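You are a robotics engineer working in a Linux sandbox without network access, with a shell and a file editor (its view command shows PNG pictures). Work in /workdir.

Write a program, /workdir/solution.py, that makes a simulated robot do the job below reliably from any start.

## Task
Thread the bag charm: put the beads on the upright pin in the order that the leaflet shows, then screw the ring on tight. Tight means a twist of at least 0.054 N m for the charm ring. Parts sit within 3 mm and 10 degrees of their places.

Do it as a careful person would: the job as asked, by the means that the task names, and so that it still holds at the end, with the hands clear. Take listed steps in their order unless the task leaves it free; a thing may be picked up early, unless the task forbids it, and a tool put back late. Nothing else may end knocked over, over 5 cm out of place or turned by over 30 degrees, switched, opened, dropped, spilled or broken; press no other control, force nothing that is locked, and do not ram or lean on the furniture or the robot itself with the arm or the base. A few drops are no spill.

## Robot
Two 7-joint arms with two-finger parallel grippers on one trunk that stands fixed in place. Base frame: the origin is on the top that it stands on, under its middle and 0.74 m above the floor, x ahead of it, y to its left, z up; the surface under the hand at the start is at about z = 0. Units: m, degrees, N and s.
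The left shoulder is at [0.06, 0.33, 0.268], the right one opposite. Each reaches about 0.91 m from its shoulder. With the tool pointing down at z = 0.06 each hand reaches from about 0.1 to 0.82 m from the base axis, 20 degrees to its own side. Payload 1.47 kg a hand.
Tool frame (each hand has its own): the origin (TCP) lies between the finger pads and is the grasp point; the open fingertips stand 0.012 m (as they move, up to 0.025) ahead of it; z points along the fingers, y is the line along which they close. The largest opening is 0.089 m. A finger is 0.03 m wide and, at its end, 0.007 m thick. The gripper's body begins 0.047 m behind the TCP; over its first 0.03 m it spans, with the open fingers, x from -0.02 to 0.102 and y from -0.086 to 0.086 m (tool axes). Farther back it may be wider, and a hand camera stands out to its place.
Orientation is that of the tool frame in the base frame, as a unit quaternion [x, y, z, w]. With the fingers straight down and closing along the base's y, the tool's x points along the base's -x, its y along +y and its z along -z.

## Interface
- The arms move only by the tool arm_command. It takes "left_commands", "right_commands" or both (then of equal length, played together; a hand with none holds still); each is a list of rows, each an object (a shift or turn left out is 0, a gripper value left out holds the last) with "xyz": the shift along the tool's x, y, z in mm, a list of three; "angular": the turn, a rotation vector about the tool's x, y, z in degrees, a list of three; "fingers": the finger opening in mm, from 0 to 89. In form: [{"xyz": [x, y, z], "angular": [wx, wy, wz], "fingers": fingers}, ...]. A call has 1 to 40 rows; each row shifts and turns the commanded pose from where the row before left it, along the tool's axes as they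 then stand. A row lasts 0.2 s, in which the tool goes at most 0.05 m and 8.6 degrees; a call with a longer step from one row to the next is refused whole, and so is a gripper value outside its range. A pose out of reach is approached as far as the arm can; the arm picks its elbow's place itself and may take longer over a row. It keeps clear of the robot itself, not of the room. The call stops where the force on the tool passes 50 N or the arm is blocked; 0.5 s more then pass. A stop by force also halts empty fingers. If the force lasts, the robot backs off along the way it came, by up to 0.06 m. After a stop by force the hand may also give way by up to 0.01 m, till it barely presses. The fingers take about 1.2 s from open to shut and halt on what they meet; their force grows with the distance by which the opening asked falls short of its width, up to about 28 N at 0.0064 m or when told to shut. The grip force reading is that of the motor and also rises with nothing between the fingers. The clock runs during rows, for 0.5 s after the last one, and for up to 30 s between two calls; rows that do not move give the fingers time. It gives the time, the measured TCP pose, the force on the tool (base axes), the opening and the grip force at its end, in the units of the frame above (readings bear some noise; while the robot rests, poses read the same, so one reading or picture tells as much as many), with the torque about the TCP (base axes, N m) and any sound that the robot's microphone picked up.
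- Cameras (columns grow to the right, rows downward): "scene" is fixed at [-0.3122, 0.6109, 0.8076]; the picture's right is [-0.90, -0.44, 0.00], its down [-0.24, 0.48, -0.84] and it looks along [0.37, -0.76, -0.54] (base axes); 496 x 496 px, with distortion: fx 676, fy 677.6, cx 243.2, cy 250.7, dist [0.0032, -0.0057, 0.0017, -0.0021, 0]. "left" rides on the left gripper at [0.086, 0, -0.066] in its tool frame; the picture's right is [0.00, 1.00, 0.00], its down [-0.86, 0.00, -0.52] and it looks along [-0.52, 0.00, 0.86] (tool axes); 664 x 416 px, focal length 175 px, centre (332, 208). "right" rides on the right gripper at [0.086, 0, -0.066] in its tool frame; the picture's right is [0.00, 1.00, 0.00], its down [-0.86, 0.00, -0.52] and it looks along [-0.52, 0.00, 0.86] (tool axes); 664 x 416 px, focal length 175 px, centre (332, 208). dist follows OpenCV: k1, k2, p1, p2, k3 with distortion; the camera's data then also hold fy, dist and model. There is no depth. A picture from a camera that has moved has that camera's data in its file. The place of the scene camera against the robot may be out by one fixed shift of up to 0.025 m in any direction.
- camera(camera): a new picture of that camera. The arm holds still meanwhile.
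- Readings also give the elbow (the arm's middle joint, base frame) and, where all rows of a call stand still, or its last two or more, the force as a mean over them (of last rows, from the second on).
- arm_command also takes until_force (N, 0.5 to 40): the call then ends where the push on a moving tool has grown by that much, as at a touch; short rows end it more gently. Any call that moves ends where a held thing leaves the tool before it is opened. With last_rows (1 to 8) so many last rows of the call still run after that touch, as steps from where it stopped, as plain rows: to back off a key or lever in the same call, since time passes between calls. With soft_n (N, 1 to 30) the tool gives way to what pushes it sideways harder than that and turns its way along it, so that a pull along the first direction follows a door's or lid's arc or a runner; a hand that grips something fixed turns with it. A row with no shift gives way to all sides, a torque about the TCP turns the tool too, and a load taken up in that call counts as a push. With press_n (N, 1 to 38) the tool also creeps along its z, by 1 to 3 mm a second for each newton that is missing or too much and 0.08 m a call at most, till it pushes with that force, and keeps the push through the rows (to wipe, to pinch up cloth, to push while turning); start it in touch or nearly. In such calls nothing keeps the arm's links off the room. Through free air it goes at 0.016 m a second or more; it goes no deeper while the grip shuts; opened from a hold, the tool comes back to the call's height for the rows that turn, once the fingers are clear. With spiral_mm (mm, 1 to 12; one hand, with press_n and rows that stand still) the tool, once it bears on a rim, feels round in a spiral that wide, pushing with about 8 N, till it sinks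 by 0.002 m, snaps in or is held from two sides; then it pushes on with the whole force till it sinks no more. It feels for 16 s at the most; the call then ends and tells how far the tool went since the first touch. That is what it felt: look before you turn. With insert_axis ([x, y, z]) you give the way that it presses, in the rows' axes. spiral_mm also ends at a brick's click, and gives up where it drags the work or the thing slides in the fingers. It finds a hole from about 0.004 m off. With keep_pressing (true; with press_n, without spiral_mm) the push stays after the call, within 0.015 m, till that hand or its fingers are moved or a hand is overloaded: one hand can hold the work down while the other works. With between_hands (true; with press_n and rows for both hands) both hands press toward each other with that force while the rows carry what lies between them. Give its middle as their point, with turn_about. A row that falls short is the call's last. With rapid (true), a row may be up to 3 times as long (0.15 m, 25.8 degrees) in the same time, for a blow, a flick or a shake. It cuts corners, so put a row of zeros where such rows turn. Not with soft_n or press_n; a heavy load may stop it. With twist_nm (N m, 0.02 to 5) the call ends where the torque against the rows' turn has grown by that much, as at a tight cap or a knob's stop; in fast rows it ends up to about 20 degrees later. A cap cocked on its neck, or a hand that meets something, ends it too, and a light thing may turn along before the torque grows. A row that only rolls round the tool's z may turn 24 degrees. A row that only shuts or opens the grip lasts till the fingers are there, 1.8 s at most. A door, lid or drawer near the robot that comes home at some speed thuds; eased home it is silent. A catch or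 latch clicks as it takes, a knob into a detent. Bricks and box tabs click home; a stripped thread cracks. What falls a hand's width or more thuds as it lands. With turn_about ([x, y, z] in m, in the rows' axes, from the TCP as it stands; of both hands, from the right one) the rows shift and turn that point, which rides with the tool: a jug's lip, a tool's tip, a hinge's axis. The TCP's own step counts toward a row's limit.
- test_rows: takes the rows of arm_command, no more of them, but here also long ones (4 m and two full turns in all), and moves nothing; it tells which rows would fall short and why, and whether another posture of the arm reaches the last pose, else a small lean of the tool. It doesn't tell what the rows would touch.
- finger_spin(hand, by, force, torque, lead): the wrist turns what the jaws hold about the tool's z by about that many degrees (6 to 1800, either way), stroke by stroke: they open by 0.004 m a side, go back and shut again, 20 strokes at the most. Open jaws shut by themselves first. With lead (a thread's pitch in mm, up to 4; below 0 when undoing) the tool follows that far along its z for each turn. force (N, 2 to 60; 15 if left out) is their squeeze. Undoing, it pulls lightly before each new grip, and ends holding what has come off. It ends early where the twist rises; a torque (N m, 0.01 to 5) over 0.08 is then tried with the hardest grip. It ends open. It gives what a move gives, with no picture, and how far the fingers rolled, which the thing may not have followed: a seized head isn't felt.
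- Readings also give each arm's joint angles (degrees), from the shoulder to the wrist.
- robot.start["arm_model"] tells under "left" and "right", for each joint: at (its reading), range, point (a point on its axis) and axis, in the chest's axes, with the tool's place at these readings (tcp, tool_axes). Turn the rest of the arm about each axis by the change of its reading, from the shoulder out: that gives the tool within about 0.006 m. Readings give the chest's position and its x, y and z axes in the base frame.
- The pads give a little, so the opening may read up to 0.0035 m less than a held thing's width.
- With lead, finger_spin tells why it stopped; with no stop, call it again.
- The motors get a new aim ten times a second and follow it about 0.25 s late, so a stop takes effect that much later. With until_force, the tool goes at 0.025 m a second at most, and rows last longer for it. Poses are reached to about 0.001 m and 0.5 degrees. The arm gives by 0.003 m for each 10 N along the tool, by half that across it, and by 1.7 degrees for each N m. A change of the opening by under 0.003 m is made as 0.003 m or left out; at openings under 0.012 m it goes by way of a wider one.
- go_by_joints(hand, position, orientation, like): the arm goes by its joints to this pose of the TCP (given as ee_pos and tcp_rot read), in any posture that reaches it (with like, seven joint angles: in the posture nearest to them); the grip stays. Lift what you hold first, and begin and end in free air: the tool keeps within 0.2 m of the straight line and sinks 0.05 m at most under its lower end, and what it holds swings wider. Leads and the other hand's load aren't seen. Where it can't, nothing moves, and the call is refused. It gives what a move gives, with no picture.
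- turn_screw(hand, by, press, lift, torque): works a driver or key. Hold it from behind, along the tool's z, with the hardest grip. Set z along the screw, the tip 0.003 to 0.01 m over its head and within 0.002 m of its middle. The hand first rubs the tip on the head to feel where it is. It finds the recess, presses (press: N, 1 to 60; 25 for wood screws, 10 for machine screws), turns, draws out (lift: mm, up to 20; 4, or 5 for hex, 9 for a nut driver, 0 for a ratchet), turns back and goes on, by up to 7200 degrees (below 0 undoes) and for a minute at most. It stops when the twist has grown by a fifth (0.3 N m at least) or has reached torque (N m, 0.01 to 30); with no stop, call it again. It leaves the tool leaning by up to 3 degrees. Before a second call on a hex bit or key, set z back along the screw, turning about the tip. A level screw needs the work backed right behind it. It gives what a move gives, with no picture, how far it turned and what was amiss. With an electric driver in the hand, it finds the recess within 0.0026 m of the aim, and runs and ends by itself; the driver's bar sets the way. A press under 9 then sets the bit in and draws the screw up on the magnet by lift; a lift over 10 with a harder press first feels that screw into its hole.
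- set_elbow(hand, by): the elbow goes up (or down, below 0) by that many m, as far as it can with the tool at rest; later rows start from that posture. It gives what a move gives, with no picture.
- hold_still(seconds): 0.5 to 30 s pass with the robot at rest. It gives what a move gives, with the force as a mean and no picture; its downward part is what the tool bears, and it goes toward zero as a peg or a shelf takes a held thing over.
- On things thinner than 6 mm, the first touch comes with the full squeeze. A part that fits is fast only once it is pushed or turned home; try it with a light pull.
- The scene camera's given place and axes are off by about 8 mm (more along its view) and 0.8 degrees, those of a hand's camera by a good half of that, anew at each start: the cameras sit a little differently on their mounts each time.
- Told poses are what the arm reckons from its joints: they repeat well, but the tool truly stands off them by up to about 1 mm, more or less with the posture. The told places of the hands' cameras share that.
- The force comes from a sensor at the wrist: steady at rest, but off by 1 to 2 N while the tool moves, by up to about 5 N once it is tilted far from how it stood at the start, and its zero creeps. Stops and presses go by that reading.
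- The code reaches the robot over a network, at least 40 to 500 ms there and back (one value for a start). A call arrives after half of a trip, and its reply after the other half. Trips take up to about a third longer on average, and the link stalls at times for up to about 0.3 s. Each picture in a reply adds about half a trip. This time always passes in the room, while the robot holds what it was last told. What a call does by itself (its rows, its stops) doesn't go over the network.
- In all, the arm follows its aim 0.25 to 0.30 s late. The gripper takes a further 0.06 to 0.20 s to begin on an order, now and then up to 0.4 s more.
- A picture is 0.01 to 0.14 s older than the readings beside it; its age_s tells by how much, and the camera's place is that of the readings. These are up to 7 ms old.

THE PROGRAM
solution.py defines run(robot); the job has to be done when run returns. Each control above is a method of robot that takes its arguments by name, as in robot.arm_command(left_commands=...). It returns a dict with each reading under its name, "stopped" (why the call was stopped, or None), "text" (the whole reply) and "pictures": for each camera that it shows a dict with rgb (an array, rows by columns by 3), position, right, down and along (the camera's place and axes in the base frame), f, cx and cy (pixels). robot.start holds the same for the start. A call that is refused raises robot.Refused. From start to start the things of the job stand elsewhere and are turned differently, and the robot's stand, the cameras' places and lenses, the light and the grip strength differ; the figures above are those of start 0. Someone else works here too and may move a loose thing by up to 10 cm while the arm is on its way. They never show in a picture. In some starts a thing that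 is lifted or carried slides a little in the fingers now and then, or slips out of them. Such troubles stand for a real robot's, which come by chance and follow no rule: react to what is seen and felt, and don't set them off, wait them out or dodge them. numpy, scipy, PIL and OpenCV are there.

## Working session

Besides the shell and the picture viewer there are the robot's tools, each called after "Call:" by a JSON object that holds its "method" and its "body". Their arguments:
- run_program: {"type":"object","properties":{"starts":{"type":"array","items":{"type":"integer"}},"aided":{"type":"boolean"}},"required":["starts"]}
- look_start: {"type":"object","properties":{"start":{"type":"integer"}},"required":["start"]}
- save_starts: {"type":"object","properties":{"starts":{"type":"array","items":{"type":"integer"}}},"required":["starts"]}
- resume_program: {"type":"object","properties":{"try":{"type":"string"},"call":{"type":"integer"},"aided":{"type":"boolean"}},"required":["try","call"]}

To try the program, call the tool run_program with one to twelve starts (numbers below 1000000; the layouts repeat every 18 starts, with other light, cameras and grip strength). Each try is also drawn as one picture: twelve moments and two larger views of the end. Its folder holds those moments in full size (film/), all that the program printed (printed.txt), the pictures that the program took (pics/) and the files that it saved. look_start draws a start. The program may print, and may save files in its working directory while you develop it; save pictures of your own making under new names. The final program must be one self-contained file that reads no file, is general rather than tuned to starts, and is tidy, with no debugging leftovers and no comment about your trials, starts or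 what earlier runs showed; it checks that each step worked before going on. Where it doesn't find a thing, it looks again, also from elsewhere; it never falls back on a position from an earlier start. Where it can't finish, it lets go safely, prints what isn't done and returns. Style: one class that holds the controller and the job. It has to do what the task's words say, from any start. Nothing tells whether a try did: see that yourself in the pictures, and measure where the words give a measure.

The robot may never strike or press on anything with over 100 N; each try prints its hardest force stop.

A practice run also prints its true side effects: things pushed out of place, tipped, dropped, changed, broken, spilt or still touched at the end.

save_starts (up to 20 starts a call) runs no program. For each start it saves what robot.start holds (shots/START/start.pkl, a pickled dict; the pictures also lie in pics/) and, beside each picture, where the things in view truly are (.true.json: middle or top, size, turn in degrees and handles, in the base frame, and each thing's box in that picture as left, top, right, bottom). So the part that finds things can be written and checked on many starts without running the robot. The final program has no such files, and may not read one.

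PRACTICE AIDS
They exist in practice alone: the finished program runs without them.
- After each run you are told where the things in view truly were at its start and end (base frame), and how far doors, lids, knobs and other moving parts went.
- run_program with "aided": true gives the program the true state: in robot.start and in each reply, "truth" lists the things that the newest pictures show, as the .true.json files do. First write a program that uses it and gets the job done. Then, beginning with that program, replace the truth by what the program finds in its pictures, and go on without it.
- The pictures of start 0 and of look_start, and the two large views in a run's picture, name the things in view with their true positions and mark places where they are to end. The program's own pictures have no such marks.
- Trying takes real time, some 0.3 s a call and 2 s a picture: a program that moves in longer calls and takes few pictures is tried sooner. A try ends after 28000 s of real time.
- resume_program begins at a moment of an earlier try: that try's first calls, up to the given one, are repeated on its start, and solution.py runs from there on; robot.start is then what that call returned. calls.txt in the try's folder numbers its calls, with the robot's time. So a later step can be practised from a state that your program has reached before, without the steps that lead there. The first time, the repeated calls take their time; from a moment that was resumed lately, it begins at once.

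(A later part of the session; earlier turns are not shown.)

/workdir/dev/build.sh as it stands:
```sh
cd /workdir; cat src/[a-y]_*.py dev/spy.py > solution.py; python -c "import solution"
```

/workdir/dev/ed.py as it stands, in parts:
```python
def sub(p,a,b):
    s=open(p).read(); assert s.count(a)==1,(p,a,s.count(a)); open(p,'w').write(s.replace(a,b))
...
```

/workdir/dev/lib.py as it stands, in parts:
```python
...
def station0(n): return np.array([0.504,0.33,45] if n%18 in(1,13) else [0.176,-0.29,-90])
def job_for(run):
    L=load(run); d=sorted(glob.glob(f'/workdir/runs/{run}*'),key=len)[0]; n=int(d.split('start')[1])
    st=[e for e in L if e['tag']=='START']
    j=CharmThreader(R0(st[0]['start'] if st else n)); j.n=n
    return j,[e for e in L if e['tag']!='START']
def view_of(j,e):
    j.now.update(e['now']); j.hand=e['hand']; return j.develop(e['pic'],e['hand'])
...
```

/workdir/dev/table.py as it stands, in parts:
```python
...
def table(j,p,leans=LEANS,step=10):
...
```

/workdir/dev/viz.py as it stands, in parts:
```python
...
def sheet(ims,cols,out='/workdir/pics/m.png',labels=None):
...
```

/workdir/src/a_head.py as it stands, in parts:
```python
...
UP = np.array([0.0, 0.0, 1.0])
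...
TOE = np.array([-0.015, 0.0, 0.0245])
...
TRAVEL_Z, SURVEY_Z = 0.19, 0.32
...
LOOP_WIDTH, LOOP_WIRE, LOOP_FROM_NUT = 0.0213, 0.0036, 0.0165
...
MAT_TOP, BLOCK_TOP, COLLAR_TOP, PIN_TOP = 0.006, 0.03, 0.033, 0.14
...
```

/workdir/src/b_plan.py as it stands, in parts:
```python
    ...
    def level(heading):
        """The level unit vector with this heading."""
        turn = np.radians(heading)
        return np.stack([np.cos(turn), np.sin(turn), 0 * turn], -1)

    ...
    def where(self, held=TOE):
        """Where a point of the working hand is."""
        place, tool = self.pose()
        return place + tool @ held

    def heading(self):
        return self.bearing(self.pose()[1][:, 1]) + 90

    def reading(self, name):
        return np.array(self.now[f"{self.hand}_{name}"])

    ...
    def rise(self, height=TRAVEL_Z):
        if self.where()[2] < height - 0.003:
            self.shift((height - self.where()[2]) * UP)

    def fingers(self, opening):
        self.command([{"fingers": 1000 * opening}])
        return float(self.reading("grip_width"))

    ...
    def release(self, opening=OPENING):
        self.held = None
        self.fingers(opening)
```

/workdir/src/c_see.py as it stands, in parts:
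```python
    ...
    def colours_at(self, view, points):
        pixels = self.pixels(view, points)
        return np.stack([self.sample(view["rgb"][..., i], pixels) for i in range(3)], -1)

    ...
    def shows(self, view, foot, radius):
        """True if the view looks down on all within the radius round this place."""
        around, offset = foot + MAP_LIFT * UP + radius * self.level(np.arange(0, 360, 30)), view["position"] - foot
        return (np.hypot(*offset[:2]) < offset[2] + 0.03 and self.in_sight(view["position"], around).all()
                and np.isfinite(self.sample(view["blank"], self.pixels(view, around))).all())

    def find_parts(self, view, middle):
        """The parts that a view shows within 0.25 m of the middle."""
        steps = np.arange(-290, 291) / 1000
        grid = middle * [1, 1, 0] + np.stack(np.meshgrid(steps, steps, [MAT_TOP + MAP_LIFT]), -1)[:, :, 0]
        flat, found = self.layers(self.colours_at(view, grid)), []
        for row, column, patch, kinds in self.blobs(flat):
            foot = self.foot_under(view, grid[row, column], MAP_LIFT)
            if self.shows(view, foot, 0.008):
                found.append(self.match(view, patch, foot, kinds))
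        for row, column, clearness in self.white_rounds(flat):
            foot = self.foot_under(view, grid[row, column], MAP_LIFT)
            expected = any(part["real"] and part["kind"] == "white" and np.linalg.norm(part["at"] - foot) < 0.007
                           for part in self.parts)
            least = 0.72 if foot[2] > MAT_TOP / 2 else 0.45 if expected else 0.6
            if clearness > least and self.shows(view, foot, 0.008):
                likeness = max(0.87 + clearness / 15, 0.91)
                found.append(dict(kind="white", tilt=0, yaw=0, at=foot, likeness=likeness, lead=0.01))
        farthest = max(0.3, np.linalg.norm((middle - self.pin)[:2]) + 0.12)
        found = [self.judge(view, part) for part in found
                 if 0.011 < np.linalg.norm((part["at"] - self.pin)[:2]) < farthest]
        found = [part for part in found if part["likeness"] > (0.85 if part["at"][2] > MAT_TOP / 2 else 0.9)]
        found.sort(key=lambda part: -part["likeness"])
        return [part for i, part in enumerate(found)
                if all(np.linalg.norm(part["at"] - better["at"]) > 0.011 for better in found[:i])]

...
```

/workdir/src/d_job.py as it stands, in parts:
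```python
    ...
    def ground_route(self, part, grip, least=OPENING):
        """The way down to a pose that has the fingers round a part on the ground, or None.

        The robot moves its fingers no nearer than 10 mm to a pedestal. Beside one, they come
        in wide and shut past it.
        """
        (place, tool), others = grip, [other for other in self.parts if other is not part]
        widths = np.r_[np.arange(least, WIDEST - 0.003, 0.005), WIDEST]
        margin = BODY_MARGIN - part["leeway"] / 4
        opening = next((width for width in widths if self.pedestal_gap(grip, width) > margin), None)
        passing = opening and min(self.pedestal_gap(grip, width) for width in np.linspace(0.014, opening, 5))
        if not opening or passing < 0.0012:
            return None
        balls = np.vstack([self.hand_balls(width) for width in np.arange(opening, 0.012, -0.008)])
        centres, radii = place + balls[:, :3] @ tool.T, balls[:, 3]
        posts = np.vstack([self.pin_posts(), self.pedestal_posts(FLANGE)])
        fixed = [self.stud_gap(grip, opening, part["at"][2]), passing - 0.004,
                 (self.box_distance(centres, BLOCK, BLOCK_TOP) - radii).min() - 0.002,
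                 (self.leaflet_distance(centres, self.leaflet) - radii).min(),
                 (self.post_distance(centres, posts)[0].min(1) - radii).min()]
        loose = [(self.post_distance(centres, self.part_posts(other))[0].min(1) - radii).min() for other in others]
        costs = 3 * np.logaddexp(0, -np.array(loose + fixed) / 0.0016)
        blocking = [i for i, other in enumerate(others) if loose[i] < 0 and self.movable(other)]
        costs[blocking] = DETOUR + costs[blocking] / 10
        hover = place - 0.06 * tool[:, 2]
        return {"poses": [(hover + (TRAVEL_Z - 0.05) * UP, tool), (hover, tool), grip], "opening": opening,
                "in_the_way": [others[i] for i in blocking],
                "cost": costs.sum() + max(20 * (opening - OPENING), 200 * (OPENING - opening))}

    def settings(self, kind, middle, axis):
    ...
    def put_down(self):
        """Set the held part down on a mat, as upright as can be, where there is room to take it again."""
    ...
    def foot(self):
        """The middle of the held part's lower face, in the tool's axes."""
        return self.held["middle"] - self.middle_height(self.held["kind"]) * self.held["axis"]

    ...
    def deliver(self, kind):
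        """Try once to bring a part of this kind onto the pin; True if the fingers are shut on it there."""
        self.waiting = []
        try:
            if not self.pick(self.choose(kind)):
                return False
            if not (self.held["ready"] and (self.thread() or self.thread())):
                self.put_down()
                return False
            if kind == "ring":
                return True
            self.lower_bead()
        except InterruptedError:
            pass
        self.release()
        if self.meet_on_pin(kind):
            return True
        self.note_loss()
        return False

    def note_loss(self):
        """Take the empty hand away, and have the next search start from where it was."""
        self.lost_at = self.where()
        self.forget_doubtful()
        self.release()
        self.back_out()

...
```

Call:
{"method": "resume_program", "body": {"try": "039_start63", "call": 322, "aided": true}}

```text
start 63: the program ran to its end; ended at 1046 s after 175 calls; force stops 0; side effects: none; picture: runs/048_start63/film.png
truly, at the start (base frame, m): gold flat bead middle [0.215, -0.152, 0.01], turned -81.0 degrees; teal round bead middle [0.116, -0.406, 0.013], turned -84.0 degrees; white round bead middle [0.129, -0.157, 0.013], turned -87.0 degrees; pink square bead middle [0.214, -0.445, 0.013], turned -98.0 degrees; purple round bead middle [0.108, -0.2, 0.013], turned -89.0 degrees; white round bead middle [0.15, -0.397, 0.013], turned -88.0 degrees; red round bead middle [0.216, -0.199, 0.013], turned -87.0 degrees; gold flat bead middle [0.094, -0.437, 0.01], turned -89.0 degrees; charm ring middle [0.198, -0.387, 0.022], turned -82.0 degrees; pink gift box right front ear middle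 [0.047, -0.776, 0.002], turned to -0.0 degrees (shut 90.0, open 0.0); pink gift box wall top middle [0.156, -0.743, 0.002], turned to -0.0 degrees (shut 90.0, open 0.0); powder compact middle [0.086, -0.62, 0.009], turned -90.0 degrees; pink gift box inner wall middle [0.156, -0.713, 0.002], turned to -0.0 degrees (shut 90.0, open 0.0); pink gift box front wall middle [0.156, -0.774, 0.002], turned to -0.0 degrees (shut 90.0, open 0.0); pink gift box right side middle [0.047, -0.868, 0.002], turned to -0.0 degrees (shut 90.0, open 0.0); mascara carton middle [0.206, -0.62, 0.009], turned -87.0 degrees
truly, at the end (base frame, m): gold flat bead middle [0.175, -0.29, 0.037], turned -122.0 degrees; teal round bead middle [0.177, -0.29, 0.048], turned -59.0 degrees; white round bead middle [0.176, -0.29, 0.062], turned -82.0 degrees; pink square bead middle [0.176, -0.29, 0.075], turned 90.0 degrees; purple round bead middle [0.176, -0.29, 0.089], turned -83.0 degrees; white round bead middle [0.176, -0.29, 0.103], turned -53.0 degrees; red round bead middle [0.176, -0.29, 0.117], turned -116.0 degrees; gold flat bead middle [0.176, -0.29, 0.128], turned 24.0 degrees; charm ring middle [0.183, -0.409, 0.022], turned 29.0 degrees; yellow square bead middle [0.156, -0.44, 0.013], turned -90.0 degrees; charm pin middle [0.176, -0.29, 0.073], turned -90.0 degrees; bag charm leaflet middle [0.35, -0.26, 0.133], turned -87.0 degrees; mascara carton middle [0.206, -0.62, 0.009], turned -87.0 degrees; powder compact middle [0.086, -0.62, 0.009], turned -90.0 degrees; black round bead middle [0.156, -0.19, 0.013], turned -90.0 degrees; pink gift box inner wall middle [0.156, -0.713, 0.002], turned to -0.0 degrees (shut 90.0, open 0.0)
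truly, parts that move: pink gift box right front ear turns from 90 (shut) to 0 (open) degrees: -0 at the start, -0 to -0 on the way, -0 at the end; pink gift box wall top turns from 90 (shut) to 0 (open) degrees: -0 at the start, -0 to -0 on the way, -0 at the end; pink gift box inner wall turns from 90 (shut) to 0 (open) degrees: -0 at the start, -0 to -0 on the way, -0 at the end; pink gift box front wall turns from 90 (shut) to 0 (open) degrees: -0 at the start, -0 to -0 on the way, -0 at the end; pink gift box right side turns from 90 (shut) to 0 (open) degrees: -0 at the start, -0 to -0 on the way, -0 at the end; pink gift box left front ear turns from 90 (shut) to 0 (open) degrees: -0 at the start, -0 to -0 on the way, -0 at the end; pink gift box left side turns from 90 (shut) to 0 (open) degrees: -0 at the start, -0 to -0 on the way, -0 at the end
gauge False [-0.0164  0.      0.0259] foot [ 0.18   -0.2915  0.145 ]
toe [ 0.18   -0.2915  0.152 ] head 250.1 w 0.0136 F [-2.1  0.  -0.1]
  {'name': 'charm ring', 'centre': [0.18, -0.291, 0.161], 'yaw': 59.0, 'tilt': 1, 'foot_top_z': [0.145, 0.178]} {'name': 'charm pin', 'centre': [0.176, -0.29, 0.073], 'size': [0.022, 0.01, 0.134], 'yaw': -90.0, 'tilt': 0, 'foot_top_z': [0.006, 0.14]}
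ring r 0 FAIL w13.6; ring r 0 FAIL w13.6; [SLIP ring put_down/swing w3.6] [search ring 4] [no ring m2 t104/104 x1] [no ring m0 t104/104] [no ring m0 t104/104] [search ring 4] [no ring m4 t104/104 x3] [no ring m0 t104/104] [move ring l53 t104/104] toe [ 0.1923 -0.4137  0.1907] head -60.0 w 0.0324 F [ 1.5 -1.3 -0.3]
  {'name': 'charm ring', 'centre': [0.183, -0.409, 0.022], 'yaw': 29.0, 'tilt': 0, 'foot_top_z': [0.006, 0.039]} {'name': 'charm pin', 'centre': [0.176, -0.29, 0.073], 'size': [0.022, 0.01, 0.134], 'yaw': -90.0, 'tilt': 0, 'foot_top_z': [0.006, 0.14]}
needed[0])
    ~~~~~~~~~~~^^^^^^^^^^^^^^^^
  File "solution.py", line 1600, in put_on
    if not self.deliver(kind):
           ~~~~~~~~~~~~^^^^^^
  File "solution.py", line 1745, in deliver
    if n[0]>7: raise RuntimeError('enough')
               ^^^^^^^^^^^^^^^^^^^^^^^^^^^^
RuntimeError: enough
```

```bash
cd /workdir && grep -n -A200 "^SLIP" runs/048_start63/trace.txt | grep -E "GO|parts|T charm|CHOSE|LOOK" | cut -c1-170 | head -120
```

```text
77-GO right {'cost': 0.507} 4.8s
79- LOOK 7 look_at ring
81-  parts yel rin/104:320 bla?
82-   T charm ring [0.3, -0.539, 0.005] -122.0 104
86-GO right {'cost': 0.318} 1.9s
88- LOOK 8 look_at ring
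90-  parts yel rin?/104:320 bla?
91-   T charm ring [0.3, -0.539, 0.005] -122.0 104
95-GO right {'cost': 2.143} 1.8s
97- LOOK 9 look_at ring
99-  parts yel rin?/104:320 bla?
100-   T charm ring [0.3, -0.539, 0.005] -122.0 104
104-GO right {'cost': 1.507} 1.5s
106- LOOK 10 look_at ring
108-  parts yel rin/104:320 bla?
109-   T charm ring [0.3, -0.539, 0.005] -122.0 104
110- CHOSE [ 0.2896 -0.5345  0.    ] 104 320 {'ring': 6.6}
114-GO right {'cost': 0.903} 1.6s
116- LOOK 11 look_at ring
118-  parts yel rin/104:330 bla?
119-   T charm ring [0.3, -0.539, 0.005] -122.0 104
120-GO right None 0.0s
125-GO right {'opening': 0.034, 'cost': 10.646, 'heading': 330.0, 'lean': -32.0, 'aside': 0.0, 'width': 0.022, 'by_loop': 1.0, 'ready': 0.0} 3.4s
128- LOOK 12 pick ring
129-  parts yel? rin?/104:330 bla?
130-   T charm ring [0.3, -0.539, 0.005] -122.0 104
133- CHOSE [ 0.2882 -0.5329  0.    ] 104 330 {'ring': 14.7}
134-GO right None 0.0s
139-GO right {'opening': 0.034, 'cost': 11.618, 'heading': 330.0, 'lean': -32.0, 'aside': 0.0, 'width': 0.022, 'by_loop': 1.0, 'ready': 0.0} 1.8s
142- LOOK 13 pick ring
143-  parts yel? rin?/104:330 bla?
144-   T charm ring [0.3, -0.539, 0.005] -122.0 104
147- CHOSE [ 0.2882 -0.5329  0.    ] 104 330 {'ring': 14.7}
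148-GO right None 0.0s
153-GO right {'opening': 0.034, 'cost': 12.526, 'heading': 330.0, 'lean': -32.0, 'aside': 0.0, 'width': 0.022, 'by_loop': 1.0, 'ready': 0.0} 1.8s
156- LOOK 14 pick ring
157-  parts yel? rin?/104:330 bla?
158-   T charm ring [0.3, -0.539, 0.005] -122.0 104
167-GO left {'cost': 2.193} 4.7s
169- LOOK 15 look_at ring
171-  parts yel? bla?
172-   T charm ring [0.3, -0.539, 0.005] -122.0 104
182-GO right {'cost': 2.463} 6.1s
184- LOOK 16 look_at ring
186-  parts yel rin/104:320 bla?
187-   T charm ring [0.3, -0.539, 0.005] -122.0 104
194-GO left {'cost': 2.936} 3.8s
196- LOOK 17 look_at ring
198-  parts yel rin?/104:320 bla?
199-   T charm ring [0.3, -0.539, 0.005] -122.0 104
206-GO right {'cost': 1.972} 4.6s
208- LOOK 18 look_at ring
210-  parts yel rin/104:320 bla?
211-   T charm ring [0.3, -0.539, 0.005] -122.0 104
212- CHOSE [ 0.2905 -0.5293  0.    ] 104 320 {'ring': 4.4}
217-GO right {'cost': 2.853} 3.1s
219- LOOK 19 look_at ring
221-  parts yel? rin?/104:320 bla?
222-   T charm ring [0.3, -0.539, 0.005] -122.0 104
229-GO right {'cost': 2.708} 5.8s
231- LOOK 20 look_at ring
233-  parts yel rin?/104:320 bla?
234-   T charm ring [0.3, -0.539, 0.005] -122.0 104
238-GO right {'cost': 3.046} 1.8s
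240- LOOK 21 look_at ring
242-  parts rin/104:330 yel? bla?
243-   T charm ring [0.3, -0.539, 0.005] -122.0 104
244-GO right None 0.0s
249-GO right {'opening': 0.034, 'cost': 13.15, 'heading': 330.0, 'lean': -32.0, 'aside': 0.0, 'width': 0.022, 'by_loop': 1.0, 'ready': 0.0} 3.3s
252- LOOK 22 pick ring
253-  parts rin?/104:330 yel? bla?
254-   T charm ring [0.3, -0.539, 0.005] -122.0 104
257- CHOSE [ 0.2903 -0.5336  0.    ] 104 330 {'ring': 12.7}
258-GO right None 0.0s
263-GO right {'opening': 0.034, 'cost': 14.116, 'heading': 330.0, 'lean': -32.0, 'aside': 0.0, 'width': 0.022, 'by_loop': 1.0, 'ready': 0.0} 2.3s
```

```bash
cd /workdir && cat dev/evalparts.py; ls dev
```

```text
import sys; sys.path.insert(0,'/workdir/dev')
from lib import *
from collections import defaultdict,Counter
from multiprocessing import Pool
def one(run):
    j,L=job_for(run); j.station=station0(j.n); out=[]; bad=[]
    j.leaflet=L[-1].get('leaflet',None); done=set()
    for i,e in enumerate(L[:140]):
        if e['tag'].split()[0] not in('look_at','pick') or not e['truth']: continue
        v=view_of(j,e); j.stack_top=e.get('stack',0.13); T=[p for p in tparts(e['truth']) if 0<p['at'][2]<0.045 and np.linalg.norm((p['at']-j.pin)[:2])>0.01]
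        key=(tuple(np.round(v['position']*50)),str(sorted(str(p['at']) for p in T)))
        if key in done: continue
        done.add(key)
        P=j.find_parts(v,v['position']+0.06*j.level(j.heading())); h=j.heading()
        def cut(c,lab):
            g=c*[1,1,0]+0.013*UP+np.stack(np.meshgrid(*[np.arange(-22,22,0.44)/1000]*2,[0]),-1)[:,:,0]; bad.append((np.nan_to_num(j.colours_at(v,g))*1.3,lab))
        for p in P:
            q=min(T,key=lambda q:np.linalg.norm((q['at']-p['at'])[:2]),default=None); d=np.linalg.norm((p['at']-q['at'])[:2])*1000 if q else 99
            if d>(16 if q and q['kind']=='ring' and q['tilt']>10 else 9): out.append(('FP',p['kind'],p['range'])); cut(p['at'],'FP%s %.2f %.2f'%(p['kind'][:2],p['range'],p.get('cl',0))) if p['range']<0.42 else 0; continue
            q['hit']=1
            if q['kind']!=p['kind']: out.append(('X',q['kind']+'>'+p['kind'],p['range'])); cut(p['at'],'%s>%s %.2f %.1f'%(q['kind'][:2],p['kind'][:2],p['range'],p.get('cl',0))); continue
            if q['kind']=='black': continue
            tq=min(q['tilt'],180-q['tilt']) if q['kind']!='ring' else q['tilt']; ax,dep=j.hole_axis(v,p); th=np.degrees(np.arccos(np.clip(ax[2],-1,1)))
            if tq>10:
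                out.append(('lying',q['kind'],p['range'],tq,p['tilt'],p['sure'],th,dep))
                if p['range']<0.3 and (p['sure'] and abs(p['tilt']-tq)>15): cut(p['at'],'L%d>%d %d %.2f'%(tq,p['tilt'],p['yaw'],dep))
                continue
            if p['tilt']: out.append(('T',p['kind'],p['range'])); cut(p['at'],'T%d %.3f %.2f'%(th,dep,p['range']))
            out.append(('ok',p['kind'],p['range'],p['likeness'],d,th,dep,p['lead']))
        for q in T:
            if 'hit' not in q and j.plain_to_see(v,np.r_[q['at'][:2],j.ground_at(q['at'])]):
                d=v['position']-q['at']; out.append(('miss',q['kind'],d@d/d[2])); cut(q['at'],'miss %s %.2f'%(q['kind'][:3],d@d/d[2]))
    return out,bad
R=Pool(2).map(one,sys.argv[1:],1); out=sum((r[0] for r in R),[]); bad=sum((r[1] for r in R),[])
for lo,hi in((0,0.22),(0.22,0.3),(0.3,0.45),(0.45,2)):
    o=[x for x in out if lo<x[2]<=hi]; print('range',hi,dict(Counter(x[0]+' '+x[1] for x in o if x[0] not in('ok','lying'))))
    if hi<0.4:
      for k in SIZE:
        a=np.array([x[3:] for x in o if x[0]=='ok' and x[1]==k])
        if len(a): print('  %-6s n%3d like %.2f/%.2f err %.1f/%.1f tilt %d/%d depth %.3f/%.3f lead %.3f'%(k,len(a),a[:,0].min(),np.median(a[:,0]),np.median(a[:,1]),a[:,1].max(),np.median(a[:,2]),a[:,2].max(),a[:,3].min(),np.median(a[:,3]),a[:,4].min()))
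      print('  lying',dict(Counter('%s%d>%d%s'%(x[1][:2],x[3],round(x[4]/5)*5,'' if x[5] else '?') for x in o if x[0]=='lying')))
if bad: sheet([b[0] for b in bad[:65]],13,labels=[b[1] for b in bad])
base.py
blocked.py
build.sh
cropeval.py
crops.py
drops.py
e1.py
e10.py
e11.py
e12.py
e13.py
e14.py
e15.py
e16.py
e2.py
e3.py
e4.py
e5.py
e6.py
e7.py
e8.py
e9.py
ed.py
evalparts.py
fake.py
fallen.py
falls.py
fitbody.py
flange.py
flange2.py
goldwhite.py
gw2.py
gw3.py
held.py
heldeval.py
heldset.py
hooks_aided.py
inhand.py
jumps.py
leafall.py
leafdbg.py
lib.py
looks.py
mast.py
mont.py
moved.py
passed.py
picks.sh
plain.py
plainsee.py
pocket.py
pushes.py
refused.py
resume.py
routes.py
routes2.py
spot.py
spy.py
strips.py
t.sh
t1.py
table.py
tr.sh
viz.py
why.py
why2.py
zone.py
```

```bash
cd /workdir && export OMP_NUM_THREADS=1 OPENBLAS_NUM_THREADS=1; cat dev/lib.py | head -60; cat > /tmp/r1.py <<'E'
import sys; sys.path.insert(0,'/workdir/dev')
from lib import *
j,L=job_for('048_start63'); j.station=station0(63); j.leaflet=L[-1]['leaflet']; ims=[];labs=[]
for i,e in enumerate(L):
    if not 7<=i<=24: continue
    v=view_of(j,e); j.stack_top=0.13; c=np.array([0.289,-0.533,0]); got=[]
    m=j.match
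    def match(*a):
        p=m(*a)
        if np.linalg.norm((p['at']-c)[:2])<0.03: got.append(p)
        return p
    j.match=match; j.find_parts(v,v['position']+0.06*j.level(j.heading())); j.match=m
    print(i,e['tag'],j.shows(v,c,0.008),[(p['kind'],p['tilt'],p['yaw'],round(float(p['likeness']),3),np.round((p['at']-c)[:2]*1000).tolist()) for p in got])
    g=c+0.013*UP+np.stack(np.meshgrid(*[np.arange(-40,40,0.5)/1000]*2,[0]),-1)[:,:,0]; ims.append(np.nan_to_num(j.colours_at(v,g))); labs.append(str(i))
sheet(ims,6,labels=labs)
E
python /tmp/r1.py
```

```text
import sys,json,time; sys.path.insert(0,'/workdir/dev')
from viz import *
np.set_printoptions(suppress=True,precision=3,linewidth=200)
exec(compile(''.join(open(f).read() for f in sorted(glob.glob('/workdir/src/[a-z]_*.py'))),'core','exec'))
class R0:
    def __init__(s,n): s.start=pickle.load(open(f'/workdir/shots/{n}/start.pkl','rb')) if isinstance(n,int) else n
def truth0(n):
    th={}
    for c in ['scene','left','right']:
        for t in json.load(open(f'/workdir/shots/{n}/pics/000_{c}.true.json'))['things']:
            if 'centre' in t: th[(t['name'],tuple(t['centre']))]=t
    return list(th.values())
def station0(n): return np.array([0.504,0.33,45] if n%18 in(1,13) else [0.176,-0.29,-90])
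def job_for(run):
    L=load(run); d=sorted(glob.glob(f'/workdir/runs/{run}*'),key=len)[0]; n=int(d.split('start')[1])
    st=[e for e in L if e['tag']=='START']
    j=CharmThreader(R0(st[0]['start'] if st else n)); j.n=n
    return j,[e for e in L if e['tag']!='START']
def view_of(j,e):
    j.now.update(e['now']); j.hand=e['hand']; return j.develop(e['pic'],e['hand'])
def leaf_truth(T):
    L=[t for t in T if t['name']=='bag charm leaflet']
    if not L: return None
    L=L[0]; return np.r_[(np.array(L['centre'])-0.098*CharmThreader.level(L['yaw']+90))[:2],L['yaw']]
def rect(j,v,f,res=0.001):
    a,u=np.meshgrid(np.arange(-0.22,0.22,res),np.arange(0.305,-0.01,-res)); px=j.pixels(v,j.on_leaflet(a,u,f)[0]).astype(np.float32)
    return cv2.remap((v['rgb']*np.where(np.isnan(v['blank']),0.4,1)[...,None]).astype(np.float32),px[...,0],px[...,1],cv2.INTER_LINEAR)
def tparts(T):
    out=[]
    for t in T:
        if 'bead' in t['name'] or t['name']=='charm ring':
            k='ring' if 'ring' in t['name'] else t['name'].split()[0]
            out.append(dict(kind=k,at=np.array(t['centre']),yaw=t.get('yaw',0),tilt=t.get('tilt',0)))
    return out
7 look_at ring True [('ring', 104, 320, 0.911, [1.0, 2.0])]
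8 look_at ring True [('ring', 104, 330, 0.681, [1.0, -4.0]), ('ring', 0, 140, 0.736, [6.0, -7.0]), ('ring', 104, 320, 0.881, [1.0, 1.0])]
9 look_at ring False []
10 look_at ring True [('black', 0, 0, 0.606, [-15.0, 3.0]), ('ring', 104, 330, 0.936, [1.0, -2.0]), ('ring', 0, 10, 0.697, [10.0, -11.0]), ('ring', 104, 320, 0.892, [2.0, 1.0])]
11 look_at ring True [('ring', 104, 330, 0.429, [1.0, -3.0]), ('ring', 104, 330, 0.9, [-1.0, 0.0])]
12 pick ring False []
13 pick ring False []
14 pick ring False []
15 look_at ring False []
16 look_at ring True [('black', 0, 0, 0.517, [1.0, 16.0]), ('yellow', 0, 50, 0.749, [8.0, -0.0]), ('ring', 104, 320, 0.925, [0.0, 5.0])]
17 look_at ring False []
18 look_at ring True [('ring', 104, 330, 0.766, [0.0, 0.0]), ('ring', 104, 160, 0.696, [19.0, -6.0]), ('ring', 104, 320, 0.889, [1.0, 4.0])]
19 look_at ring True []
20 look_at ring True [('ring', 104, 320, 0.886, [-0.0, 3.0])]
21 look_at ring True [('ring', 104, 330, 0.627, [1.0, -1.0]), ('ring', 104, 330, 0.915, [1.0, -1.0])]
22 pick ring False []
23 pick ring False []
24 pick ring True [('black', 0, 0, 0.858, [14.0, -9.0]), ('ring', 104, 330, 0.643, [1.0, -1.0]), ('ring', 104, 320, 0.915, [2.0, 2.0])]
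```

```bash
cd /workdir && python - <<'E'
exec(open('dev/ed.py').read())
sub(C,'''    def find_parts(self, view, middle):
''','''    def expected(self, kind, foot):
        """True if a part of this kind is known to be at about this place."""
        return any(part["real"] and part["kind"] == kind and np.linalg.norm(part["at"] - foot) < 0.007
                   for part in self.parts)

    def convincing(self, seen):
        """True if a find is like enough to its kind; more is asked of a new one on the bare table."""
        likely = seen["at"][2] > MAT_TOP / 2 or self.expected(seen["kind"], seen["at"])
        return seen["likeness"] > (0.85 if likely else 0.88 if seen["kind"] == "ring" else 0.9)

    def find_parts(self, view, middle):
''')
sub(C,'''            expected = any(part["real"] and part["kind"] == "white" and np.linalg.norm(part["at"] - foot) < 0.007
                           for part in self.parts)
            least = 0.72 if foot[2] > MAT_TOP / 2 else 0.45 if expected else 0.6
''','''            least = 0.72 if foot[2] > MAT_TOP / 2 else 0.45 if self.expected("white", foot) else 0.6
''')
sub(C,'''        found = [part for part in found if part["likeness"] > (0.85 if part["at"][2] > MAT_TOP / 2 else 0.9)]
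        found.sort(key=lambda part: -part["likeness"])
''','''        found = sorted(filter(self.convincing, found), key=lambda part: -part["likeness"])
''')
sub(D,'''        hover = place - 0.06 * tool[:, 2]
        return {"poses": [(hover + (TRAVEL_Z - 0.05) * UP, tool), (hover, tool), grip], "opening": opening,
''','''        hover = place - 0.06 * tool[:, 2]
        eye = hover + tool @ self.mount[self.hand][0] - part["at"]
        lifts = TRAVEL_Z - 0.05, max(np.hypot(*eye[:2]) - eye[2] - 0.015, 0.0)
        return {"poses": [(hover + lift * UP, tool) for lift in lifts] + [grip], "opening": opening,
''')
sub(D,'''        """The way down to a pose that has the fingers round a part on the ground, or None.

        The robot moves''','''        """The way down to a pose that has the fingers round a part on the ground, by one that shows it; or None.

        The robot moves''')
sub(D,'''        except InterruptedError:
            pass
        self.release()
''','''        except InterruptedError:
            self.salvage()
        self.release()
''')
sub(D,'''    def note_loss(self):
''','''    def salvage(self):
        """Set down a part that has only slipped to a new hold, if it would fall where the hand is."""
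        while self.held and self.where()[2] > 0.045:
            held, self.held, offset = self.held, None, self.where(self.foot) - self.pin
            if np.hypot(*offset[:2]) < 0.015 and offset[2] < 0.001 or self.fingers(0) < LOOP_WIRE / 2:
                return
            self.held = dict(held, width=float(self.reading("grip_width")))
            if held["kind"] == "ring" and not held["by_loop"]:
                self.held["middle"] = TOE - 0.005 * held["axis"]
            with contextlib.suppress(InterruptedError):
                self.rise()
                self.put_down()

    def note_loss(self):
''')
E
awk 'length>120' src/*.py; grep -n "lift" src/d_job.py | head -20
```

```text
205:        lifts = TRAVEL_Z - 0.05, max(np.hypot(*eye[:2]) - eye[2] - 0.015, 0.0)
206:        return {"poses": [(hover + lift * UP, tool) for lift in lifts] + [grip], "opening": opening,
296:            lift = 0.005 * UP + 0.001 * outward
297:            if self.pedestal_gap((place + lift, tool), self.reading("grip_width")) > 0.002:
298:                self.shift(lift, step=0.003)
353:        """Take the part and lift it; True if it is in the hand."""
```

```bash
cd /workdir && sed -n '/^def run(robot):/,$p' solution.py | awk '/^def run/{n++} n==2' > /tmp/h.py; cat /tmp/h.py | head -3; sh dev/build.sh; cat dev/e16.py /tmp/h.py >> solution.py; python -c "import solution"
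```

```text
def run(robot):
    j=boot2(robot,63,'right',8); n=[0]; d=j.deliver; sb=j.stand_by; g=j.gauge_ring; pd=j.put_down; m=[0]
    def deliver(k):
```

Call:
{"method": "resume_program", "body": {"try": "039_start63", "call": 322, "aided": true}}

```text
start 63: the program ran to its end; ended at 1145 s after 184 calls; force stops 0; side effects: none; picture: runs/049_start63/film.png
truly, at the start (base frame, m): gold flat bead middle [0.215, -0.152, 0.01], turned -81.0 degrees; teal round bead middle [0.116, -0.406, 0.013], turned -84.0 degrees; white round bead middle [0.129, -0.157, 0.013], turned -87.0 degrees; pink square bead middle [0.214, -0.445, 0.013], turned -98.0 degrees; purple round bead middle [0.108, -0.2, 0.013], turned -89.0 degrees; white round bead middle [0.15, -0.397, 0.013], turned -88.0 degrees; red round bead middle [0.216, -0.199, 0.013], turned -87.0 degrees; gold flat bead middle [0.094, -0.437, 0.01], turned -89.0 degrees; charm ring middle [0.198, -0.387, 0.022], turned -82.0 degrees; pink gift box right front ear middle [0.047, -0.776, 0.002], turned to -0.0 degrees (shut 90.0, open 0.0); pink gift box wall top middle [0.156, -0.743, 0.002], turned to -0.0 degrees (shut 90.0, open 0.0); powder compact middle [0.086, -0.62, 0.009], turned -90.0 degrees; pink gift box inner wall middle [0.156, -0.713, 0.002], turned to -0.0 degrees (shut 90.0, open 0.0); pink gift box front wall middle [0.156, -0.774, 0.002], turned to -0.0 degrees (shut 90.0, open 0.0); pink gift box right side middle [0.047, -0.868, 0.002], turned to -0.0 degrees (shut 90.0, open 0.0); mascara carton middle [0.206, -0.62, 0.009], turned -87.0 degrees
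truly, at the end (base frame, m): gold flat bead middle [0.176, -0.29, 0.037], turned -125.0 degrees; teal round bead middle [0.177, -0.29, 0.048], turned -59.0 degrees; white round bead middle [0.176, -0.289, 0.062], turned -82.0 degrees; pink square bead middle [0.176, -0.29, 0.075], turned 89.0 degrees; purple round bead middle [0.176, -0.289, 0.089], turned -85.0 degrees; white round bead middle [0.176, -0.29, 0.103], turned -54.0 degrees; red round bead middle [0.176, -0.289, 0.117], turned -117.0 degrees; gold flat bead middle [0.176, -0.289, 0.128], turned 23.0 degrees; charm ring middle [0.176, -0.29, 0.15], turned 68.0 degrees; charm pin middle [0.176, -0.29, 0.073], turned -91.0 degrees; bag charm leaflet middle [0.35, -0.26, 0.133], turned -87.0 degrees; black round bead middle [0.156, -0.19, 0.013], turned -90.0 degrees; yellow square bead middle [0.156, -0.44, 0.013], turned -90.0 degrees; mascara carton middle [0.206, -0.62, 0.009], turned -87.0 degrees; powder compact middle [0.086, -0.62, 0.009], turned -90.0 degrees; pink gift box inner wall middle [0.156, -0.713, 0.002], turned to -0.0 degrees (shut 90.0, open 0.0)
truly, parts that move: pink gift box right front ear turns from 90 (shut) to 0 (open) degrees: -0 at the start, -0 to -0 on the way, -0 at the end; pink gift box wall top turns from 90 (shut) to 0 (open) degrees: -0 at the start, -0 to -0 on the way, -0 at the end; pink gift box inner wall turns from 90 (shut) to 0 (open) degrees: -0 at the start, -0 to -0 on the way, -0 at the end; pink gift box front wall turns from 90 (shut) to 0 (open) degrees: -0 at the start, -0 to -0 on the way, -0 at the end; pink gift box right side turns from 90 (shut) to 0 (open) degrees: -0 at the start, -0 to -0 on the way, -0 at the end; pink gift box left front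 ear turns from 90 (shut) to 0 (open) degrees: -0 at the start, -0 to -0 on the way, -0 at the end
gauge False [-0.0148  0.      0.0254] foot [ 0.1804 -0.291   0.1453]
toe [ 0.1807 -0.2903  0.1508] head 250.0 w 0.014 F [-2.2  0.   0. ]
  {'name': 'charm ring', 'centre': [0.181, -0.291, 0.161], 'yaw': 69.0, 'tilt': 2, 'foot_top_z': [0.145, 0.178]} {'name': 'charm pin', 'centre': [0.176, -0.29, 0.073], 'size': [0.022, 0.01, 0.134], 'yaw': -90.0, 'tilt': 0, 'foot_top_z': [0.006, 0.14]}
ring r 0 FAIL w14.0; ring r 0 FAIL w14.0; toe [ 0.1956 -0.4449  0.1894] head 99.9 w 0.0256 F [ 2.2 -1.6 -0.3]
  {'name': 'charm ring', 'centre': [0.191, -0.415, 0.022], 'yaw': -81.0, 'tilt': 0, 'foot_top_z': [0.006, 0.039]} {'name': 'charm pin', 'centre': [0.176, -0.29, 0.073], 'size': [0.022, 0.01, 0.134], 'yaw': -90.0, 'tilt': 0, 'foot_top_z': [0.006, 0.14]}
gauge True [-0.0132 -0.      0.0238] foot [ 0.179  -0.2916  0.1449]
toe [ 0.1793 -0.2909  0.1481] head 250.0 w 0.014 F [-1.9  0.  -0.1]
  {'name': 'charm ring', 'centre': [0.179, -0.291, 0.161], 'yaw': 69.0, 'tilt': 0, 'foot_top_z': [0.144, 0.177]} {'name': 'charm pin', 'centre': [0.176, -0.29, 0.073], 'size': [0.022, 0.01, 0.134], 'yaw': -90.0, 'tilt': 0, 'foot_top_z': [0.006, 0.14]}
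ring r 1 ; s16:0.09 s17:0.14 Done: the beads are on the pin, and the ring bore a twist of 0.14 N m.
DONE 1144.5
```

```bash
cd /workdir && cat src/[a-z]_*.py > solution.py && python -c "import solution" && python -m pyflakes solution.py 2>/dev/null; rm -rf /tmp/src_050; cp -r src /tmp/src_050
```

```text
(no output)
```

Call:
{"method": "run_program", "body": {"starts": [74,75,76,77,78,79,80,81,82,83,84,85]}}

```text
start 74: the program ran to its end; ended at 992 s after 455 calls; force stops 0; side effects: none; picture: runs/050_start74/film.png
truly, at the start (base frame, m): gold flat bead middle [0.196, -0.136, 0.01], turned -89.0 degrees; teal round bead middle [0.121, -0.396, 0.013], turned -89.0 degrees; pink square bead middle [0.186, -0.448, 0.013], turned -89.0 degrees; white round bead middle [0.159, -0.402, 0.013], turned -92.0 degrees; red round bead middle [0.187, -0.191, 0.013], turned -87.0 degrees; gold flat bead middle [0.099, -0.435, 0.01], turned -95.0 degrees; charm ring middle [0.199, -0.382, 0.022], turned -63.0 degrees; bag charm leaflet middle [0.404, -0.262, 0.133], turned -77.0 degrees; pink gift box right front ear middle [0.047, -0.776, 0.002], turned to -0.0 degrees (shut 90.0, open 0.0); powder compact middle [0.086, -0.62, 0.009], turned -90.0 degrees; pink gift box wall top middle [0.156, -0.743, 0.002], turned to -0.0 degrees (shut 90.0, open 0.0); pink gift box inner wall middle [0.156, -0.713, 0.002], turned to -0.0 degrees (shut 90.0, open 0.0); pink gift box front wall middle [0.156, -0.774, 0.002], turned to -0.0 degrees (shut 90.0, open 0.0); pink gift box right side middle [0.047, -0.868, 0.002], turned to -0.0 degrees (shut 90.0, open 0.0); mascara carton middle [0.206, -0.62, 0.009], turned -87.0 degrees; pink gift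 box middle [0.156, -0.868, 0.002], turned 180.0 degrees
truly, at the end (base frame, m): gold flat bead middle [0.175, -0.29, 0.037], turned -102.0 degrees; teal round bead middle [0.176, -0.29, 0.048], turned -64.0 degrees; white round bead middle [0.176, -0.29, 0.062], turned -106.0 degrees; pink square bead middle [0.176, -0.29, 0.075], turned 91.0 degrees; purple round bead middle [0.176, -0.29, 0.089], turned -22.0 degrees; white round bead middle [0.176, -0.291, 0.103], turned -39.0 degrees; red round bead middle [0.176, -0.29, 0.117], turned -96.0 degrees; gold flat bead middle [0.176, -0.291, 0.128], turned -97.0 degrees; charm ring middle [0.176, -0.29, 0.15], turned -24.0 degrees; charm pin middle [0.176, -0.29, 0.073], turned -91.0 degrees; black round bead middle [0.156, -0.19, 0.013], turned -90.0 degrees; bag charm leaflet middle [0.404, -0.262, 0.133], turned -77.0 degrees; yellow square bead middle [0.156, -0.44, 0.013], turned -90.0 degrees; mascara carton middle [0.206, -0.62, 0.009], turned -87.0 degrees; powder compact middle [0.086, -0.62, 0.009], turned -90.0 degrees
truly, parts that move: pink gift box right front ear turns from 90 (shut) to 0 (open) degrees: -0 at the start, -0 to -0 on the way, -0 at the end; pink gift box wall top turns from 90 (shut) to 0 (open) degrees: -0 at the start, -0 to -0 on the way, -0 at the end; pink gift box inner wall turns from 90 (shut) to 0 (open) degrees: -0 at the start, -0 to -0 on the way, -0 at the end; pink gift box front wall turns from 90 (shut) to 0 (open) degrees: -0 at the start, -0 to -0 on the way, -0 at the end; pink gift box right side turns from 90 (shut) to 0 (open) degrees: -0 at the start, -0 to -0 on the way, -0 at the end; pink gift box left front ear turns from 90 (shut) to 0 (open) degrees: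 -0 at the start, -0 to -0 on the way, -0 at the end; pink gift box left side turns from 90 (shut) to 0 (open) degrees: -0 at the start, -0 to -0 on the way, -0 at the end
Done: the beads are on the pin, and the ring bore a twist of 0.15 N m.

start 75: the program ran to its end; ended at 1118 s after 525 calls; force stops 0; side effects: none; picture: runs/050_start75/film.png
truly, at the start (base frame, m): gold flat bead middle [0.214, -0.131, 0.01], turned -91.0 degrees; teal round bead middle [0.096, -0.41, 0.013], turned -90.0 degrees; white round bead middle [0.144, -0.142, 0.013], turned -86.0 degrees; pink square bead middle [0.217, -0.426, 0.013], turned -94.0 degrees; purple round bead middle [0.119, -0.199, 0.013], turned -75.0 degrees; white round bead middle [0.146, -0.39, 0.013], turned -98.0 degrees; red round bead middle [0.202, -0.166, 0.013], turned -89.0 degrees; gold flat bead middle [0.126, -0.424, 0.01], turned -94.0 degrees; charm ring middle [0.194, -0.382, 0.022], turned -73.0 degrees; bag charm leaflet middle [0.4, -0.178, 0.133], turned -71.0 degrees; pink gift box right front ear middle [0.047, -0.776, 0.002], turned to -0.0 degrees (shut 90.0, open 0.0); powder compact middle [0.086, -0.62, 0.009], turned -90.0 degrees; pink gift box wall top middle [0.156, -0.743, 0.002], turned to -0.0 degrees (shut 90.0, open 0.0); pink gift box inner wall middle [0.156, -0.713, 0.002], turned to -0.0 degrees (shut 90.0, open 0.0); pink gift box front wall middle [0.156, -0.774, 0.002], turned to -0.0 degrees (shut 90.0, open 0.0); pink gift box right side middle [0.047, -0.868, 0.002], turned to -0.0 degrees (shut 90.0, open 0.0)
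truly, at the end (base frame, m): gold flat bead middle [0.176, -0.29, 0.037], turned -120.0 degrees; teal round bead middle [0.176, -0.29, 0.048], turned -48.0 degrees; white round bead middle [0.176, -0.29, 0.062], turned -88.0 degrees; pink square bead middle [0.176, -0.289, 0.075], turned 94.0 degrees; purple round bead middle [0.176, -0.29, 0.089], turned -15.0 degrees; white round bead middle [0.176, -0.29, 0.103], turned -36.0 degrees; red round bead middle [0.176, -0.29, 0.117], turned -83.0 degrees; gold flat bead middle [0.176, -0.29, 0.128], turned -24.0 degrees; charm ring middle [0.176, -0.29, 0.15], turned -24.0 degrees; charm pin middle [0.176, -0.29, 0.073], turned -91.0 degrees; black round bead middle [0.156, -0.19, 0.013], turned -90.0 degrees; yellow square bead middle [0.156, -0.44, 0.013], turned -90.0 degrees; bag charm leaflet middle [0.4, -0.178, 0.133], turned -71.0 degrees; mascara carton middle [0.206, -0.62, 0.009], turned -87.0 degrees; powder compact middle [0.086, -0.62, 0.009], turned -90.0 degrees
truly, parts that move: pink gift box right front ear turns from 90 (shut) to 0 (open) degrees: -0 at the start, -0 to -0 on the way, -0 at the end; pink gift box wall top turns from 90 (shut) to 0 (open) degrees: -0 at the start, -0 to -0 on the way, -0 at the end; pink gift box inner wall turns from 90 (shut) to 0 (open) degrees: -0 at the start, -0 to -0 on the way, -0 at the end; pink gift box front wall turns from 90 (shut) to 0 (open) degrees: -0 at the start, -0 to -0 on the way, -0 at the end; pink gift box right side turns from 90 (shut) to 0 (open) degrees: -0 at the start, -0 to -0 on the way, -0 at the end; pink gift box left front ear turns from 90 (shut) to 0 (open) degrees: -0 at the start, -0 to -0 on the way, -0 at the end
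Done: the beads are on the pin, and the ring bore a twist of 0.21 N m.

start 76: the program ran to its end; ended at 1028 s after 446 calls; force stops 0; side effects: none; picture: runs/050_start76/film.png
truly, at the start (base frame, m): gold flat bead middle [0.203, -0.149, 0.01], turned -84.0 degrees; teal round bead middle [0.096, -0.419, 0.013], turned -66.0 degrees; white round bead middle [0.135, -0.132, 0.013], turned -80.0 degrees; pink square bead middle [0.186, -0.454, 0.013], turned -89.0 degrees; purple round bead middle [0.093, -0.183, 0.013], turned -100.0 degrees; white round bead middle [0.145, -0.405, 0.013], turned -76.0 degrees; red round bead middle [0.201, -0.198, 0.013], turned -111.0 degrees; gold flat bead middle [0.113, -0.453, 0.01], turned -85.0 degrees; charm ring middle [0.21, -0.405, 0.022], turned -103.0 degrees; bag charm leaflet middle [0.352, -0.212, 0.133], turned -89.0 degrees; pink gift box right front ear middle [0.047, -0.776, 0.002], turned to -0.0 degrees (shut 90.0, open 0.0); pink gift box wall top middle [0.156, -0.743, 0.002], turned to -0.0 degrees (shut 90.0, open 0.0); powder compact middle [0.086, -0.62, 0.009], turned -90.0 degrees; pink gift box inner wall middle [0.156, -0.713, 0.002], turned to -0.0 degrees (shut 90.0, open 0.0); pink gift box front wall middle [0.156, -0.774, 0.002], turned to -0.0 degrees (shut 90.0, open 0.0); pink gift box right side middle [0.047, -0.868, 0.002], turned to -0.0 degrees (shut 90.0, open 0.0)
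truly, at the end (base frame, m): gold flat bead middle [0.176, -0.29, 0.037], turned -111.0 degrees; teal round bead middle [0.176, -0.29, 0.048], turned -45.0 degrees; white round bead middle [0.176, -0.29, 0.062], turned -54.0 degrees; pink square bead middle [0.176, -0.289, 0.075], turned 89.0 degrees; purple round bead middle [0.175, -0.29, 0.089], turned -38.0 degrees; white round bead middle [0.175, -0.29, 0.103], turned -38.0 degrees; red round bead middle [0.176, -0.29, 0.117], turned -124.0 degrees; gold flat bead middle [0.176, -0.29, 0.128], turned -79.0 degrees; charm ring middle [0.176, -0.29, 0.15], turned 72.0 degrees; charm pin middle [0.176, -0.29, 0.073], turned -91.0 degrees; bag charm leaflet middle [0.352, -0.212, 0.133], turned -89.0 degrees; black round bead middle [0.156, -0.19, 0.013], turned -90.0 degrees; yellow square bead middle [0.156, -0.44, 0.013], turned -90.0 degrees; mascara carton middle [0.206, -0.62, 0.009], turned -87.0 degrees; powder compact middle [0.086, -0.62, 0.009], turned -90.0 degrees; pink gift box inner wall middle [0.156, -0.713, 0.002], turned to -0.0 degrees (shut 90.0, open 0.0)
truly, parts that move: pink gift box right front ear turns from 90 (shut) to 0 (open) degrees: -0 at the start, -0 to -0 on the way, -0 at the end; pink gift box wall top turns from 90 (shut) to 0 (open) degrees: -0 at the start, -0 to -0 on the way, -0 at the end; pink gift box inner wall turns from 90 (shut) to 0 (open) degrees: -0 at the start, -0 to -0 on the way, -0 at the end; pink gift box front wall turns from 90 (shut) to 0 (open) degrees: -0 at the start, -0 to -0 on the way, -0 at the end; pink gift box right side turns from 90 (shut) to 0 (open) degrees: -0 at the start, -0 to -0 on the way, -0 at the end; pink gift box left front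 ear turns from 90 (shut) to 0 (open) degrees: -0 at the start, -0 to -0 on the way, -0 at the end
Done: the beads are on the pin, and the ring bore a twist of 0.17 N m.

start 77: the program ran to its end; ended at 1162 s after 479 calls; force stops 0; side effects: none; picture: runs/050_start77/film.png
truly, at the start (base frame, m): gold flat bead middle [0.197, -0.134, 0.01], turned -91.0 degrees; teal round bead middle [0.096, -0.406, 0.013], turned -81.0 degrees; white round bead middle [0.144, -0.152, 0.013], turned -113.0 degrees; pink square bead middle [0.192, -0.447, 0.013], turned -90.0 degrees; purple round bead middle [0.096, -0.183, 0.013], turned -108.0 degrees; white round bead middle [0.164, -0.396, 0.013], turned -84.0 degrees; red round bead middle [0.2, -0.169, 0.013], turned -92.0 degrees; gold flat bead middle [0.107, -0.448, 0.01], turned -91.0 degrees; charm ring middle [0.203, -0.407, 0.022], turned -93.0 degrees; pink gift box right front ear middle [0.047, -0.776, 0.002], turned to -0.0 degrees (shut 90.0, open 0.0); powder compact middle [0.086, -0.62, 0.009], turned -90.0 degrees; pink gift box wall top middle [0.156, -0.743, 0.002], turned to -0.0 degrees (shut 90.0, open 0.0); pink gift box inner wall middle [0.156, -0.713, 0.002], turned to -0.0 degrees (shut 90.0, open 0.0); pink gift box front wall middle [0.156, -0.774, 0.002], turned to -0.0 degrees (shut 90.0, open 0.0); pink gift box right side middle [0.047, -0.868, 0.002], turned to -0.0 degrees (shut 90.0, open 0.0); mascara carton middle [0.206, -0.62, 0.009], turned -87.0 degrees
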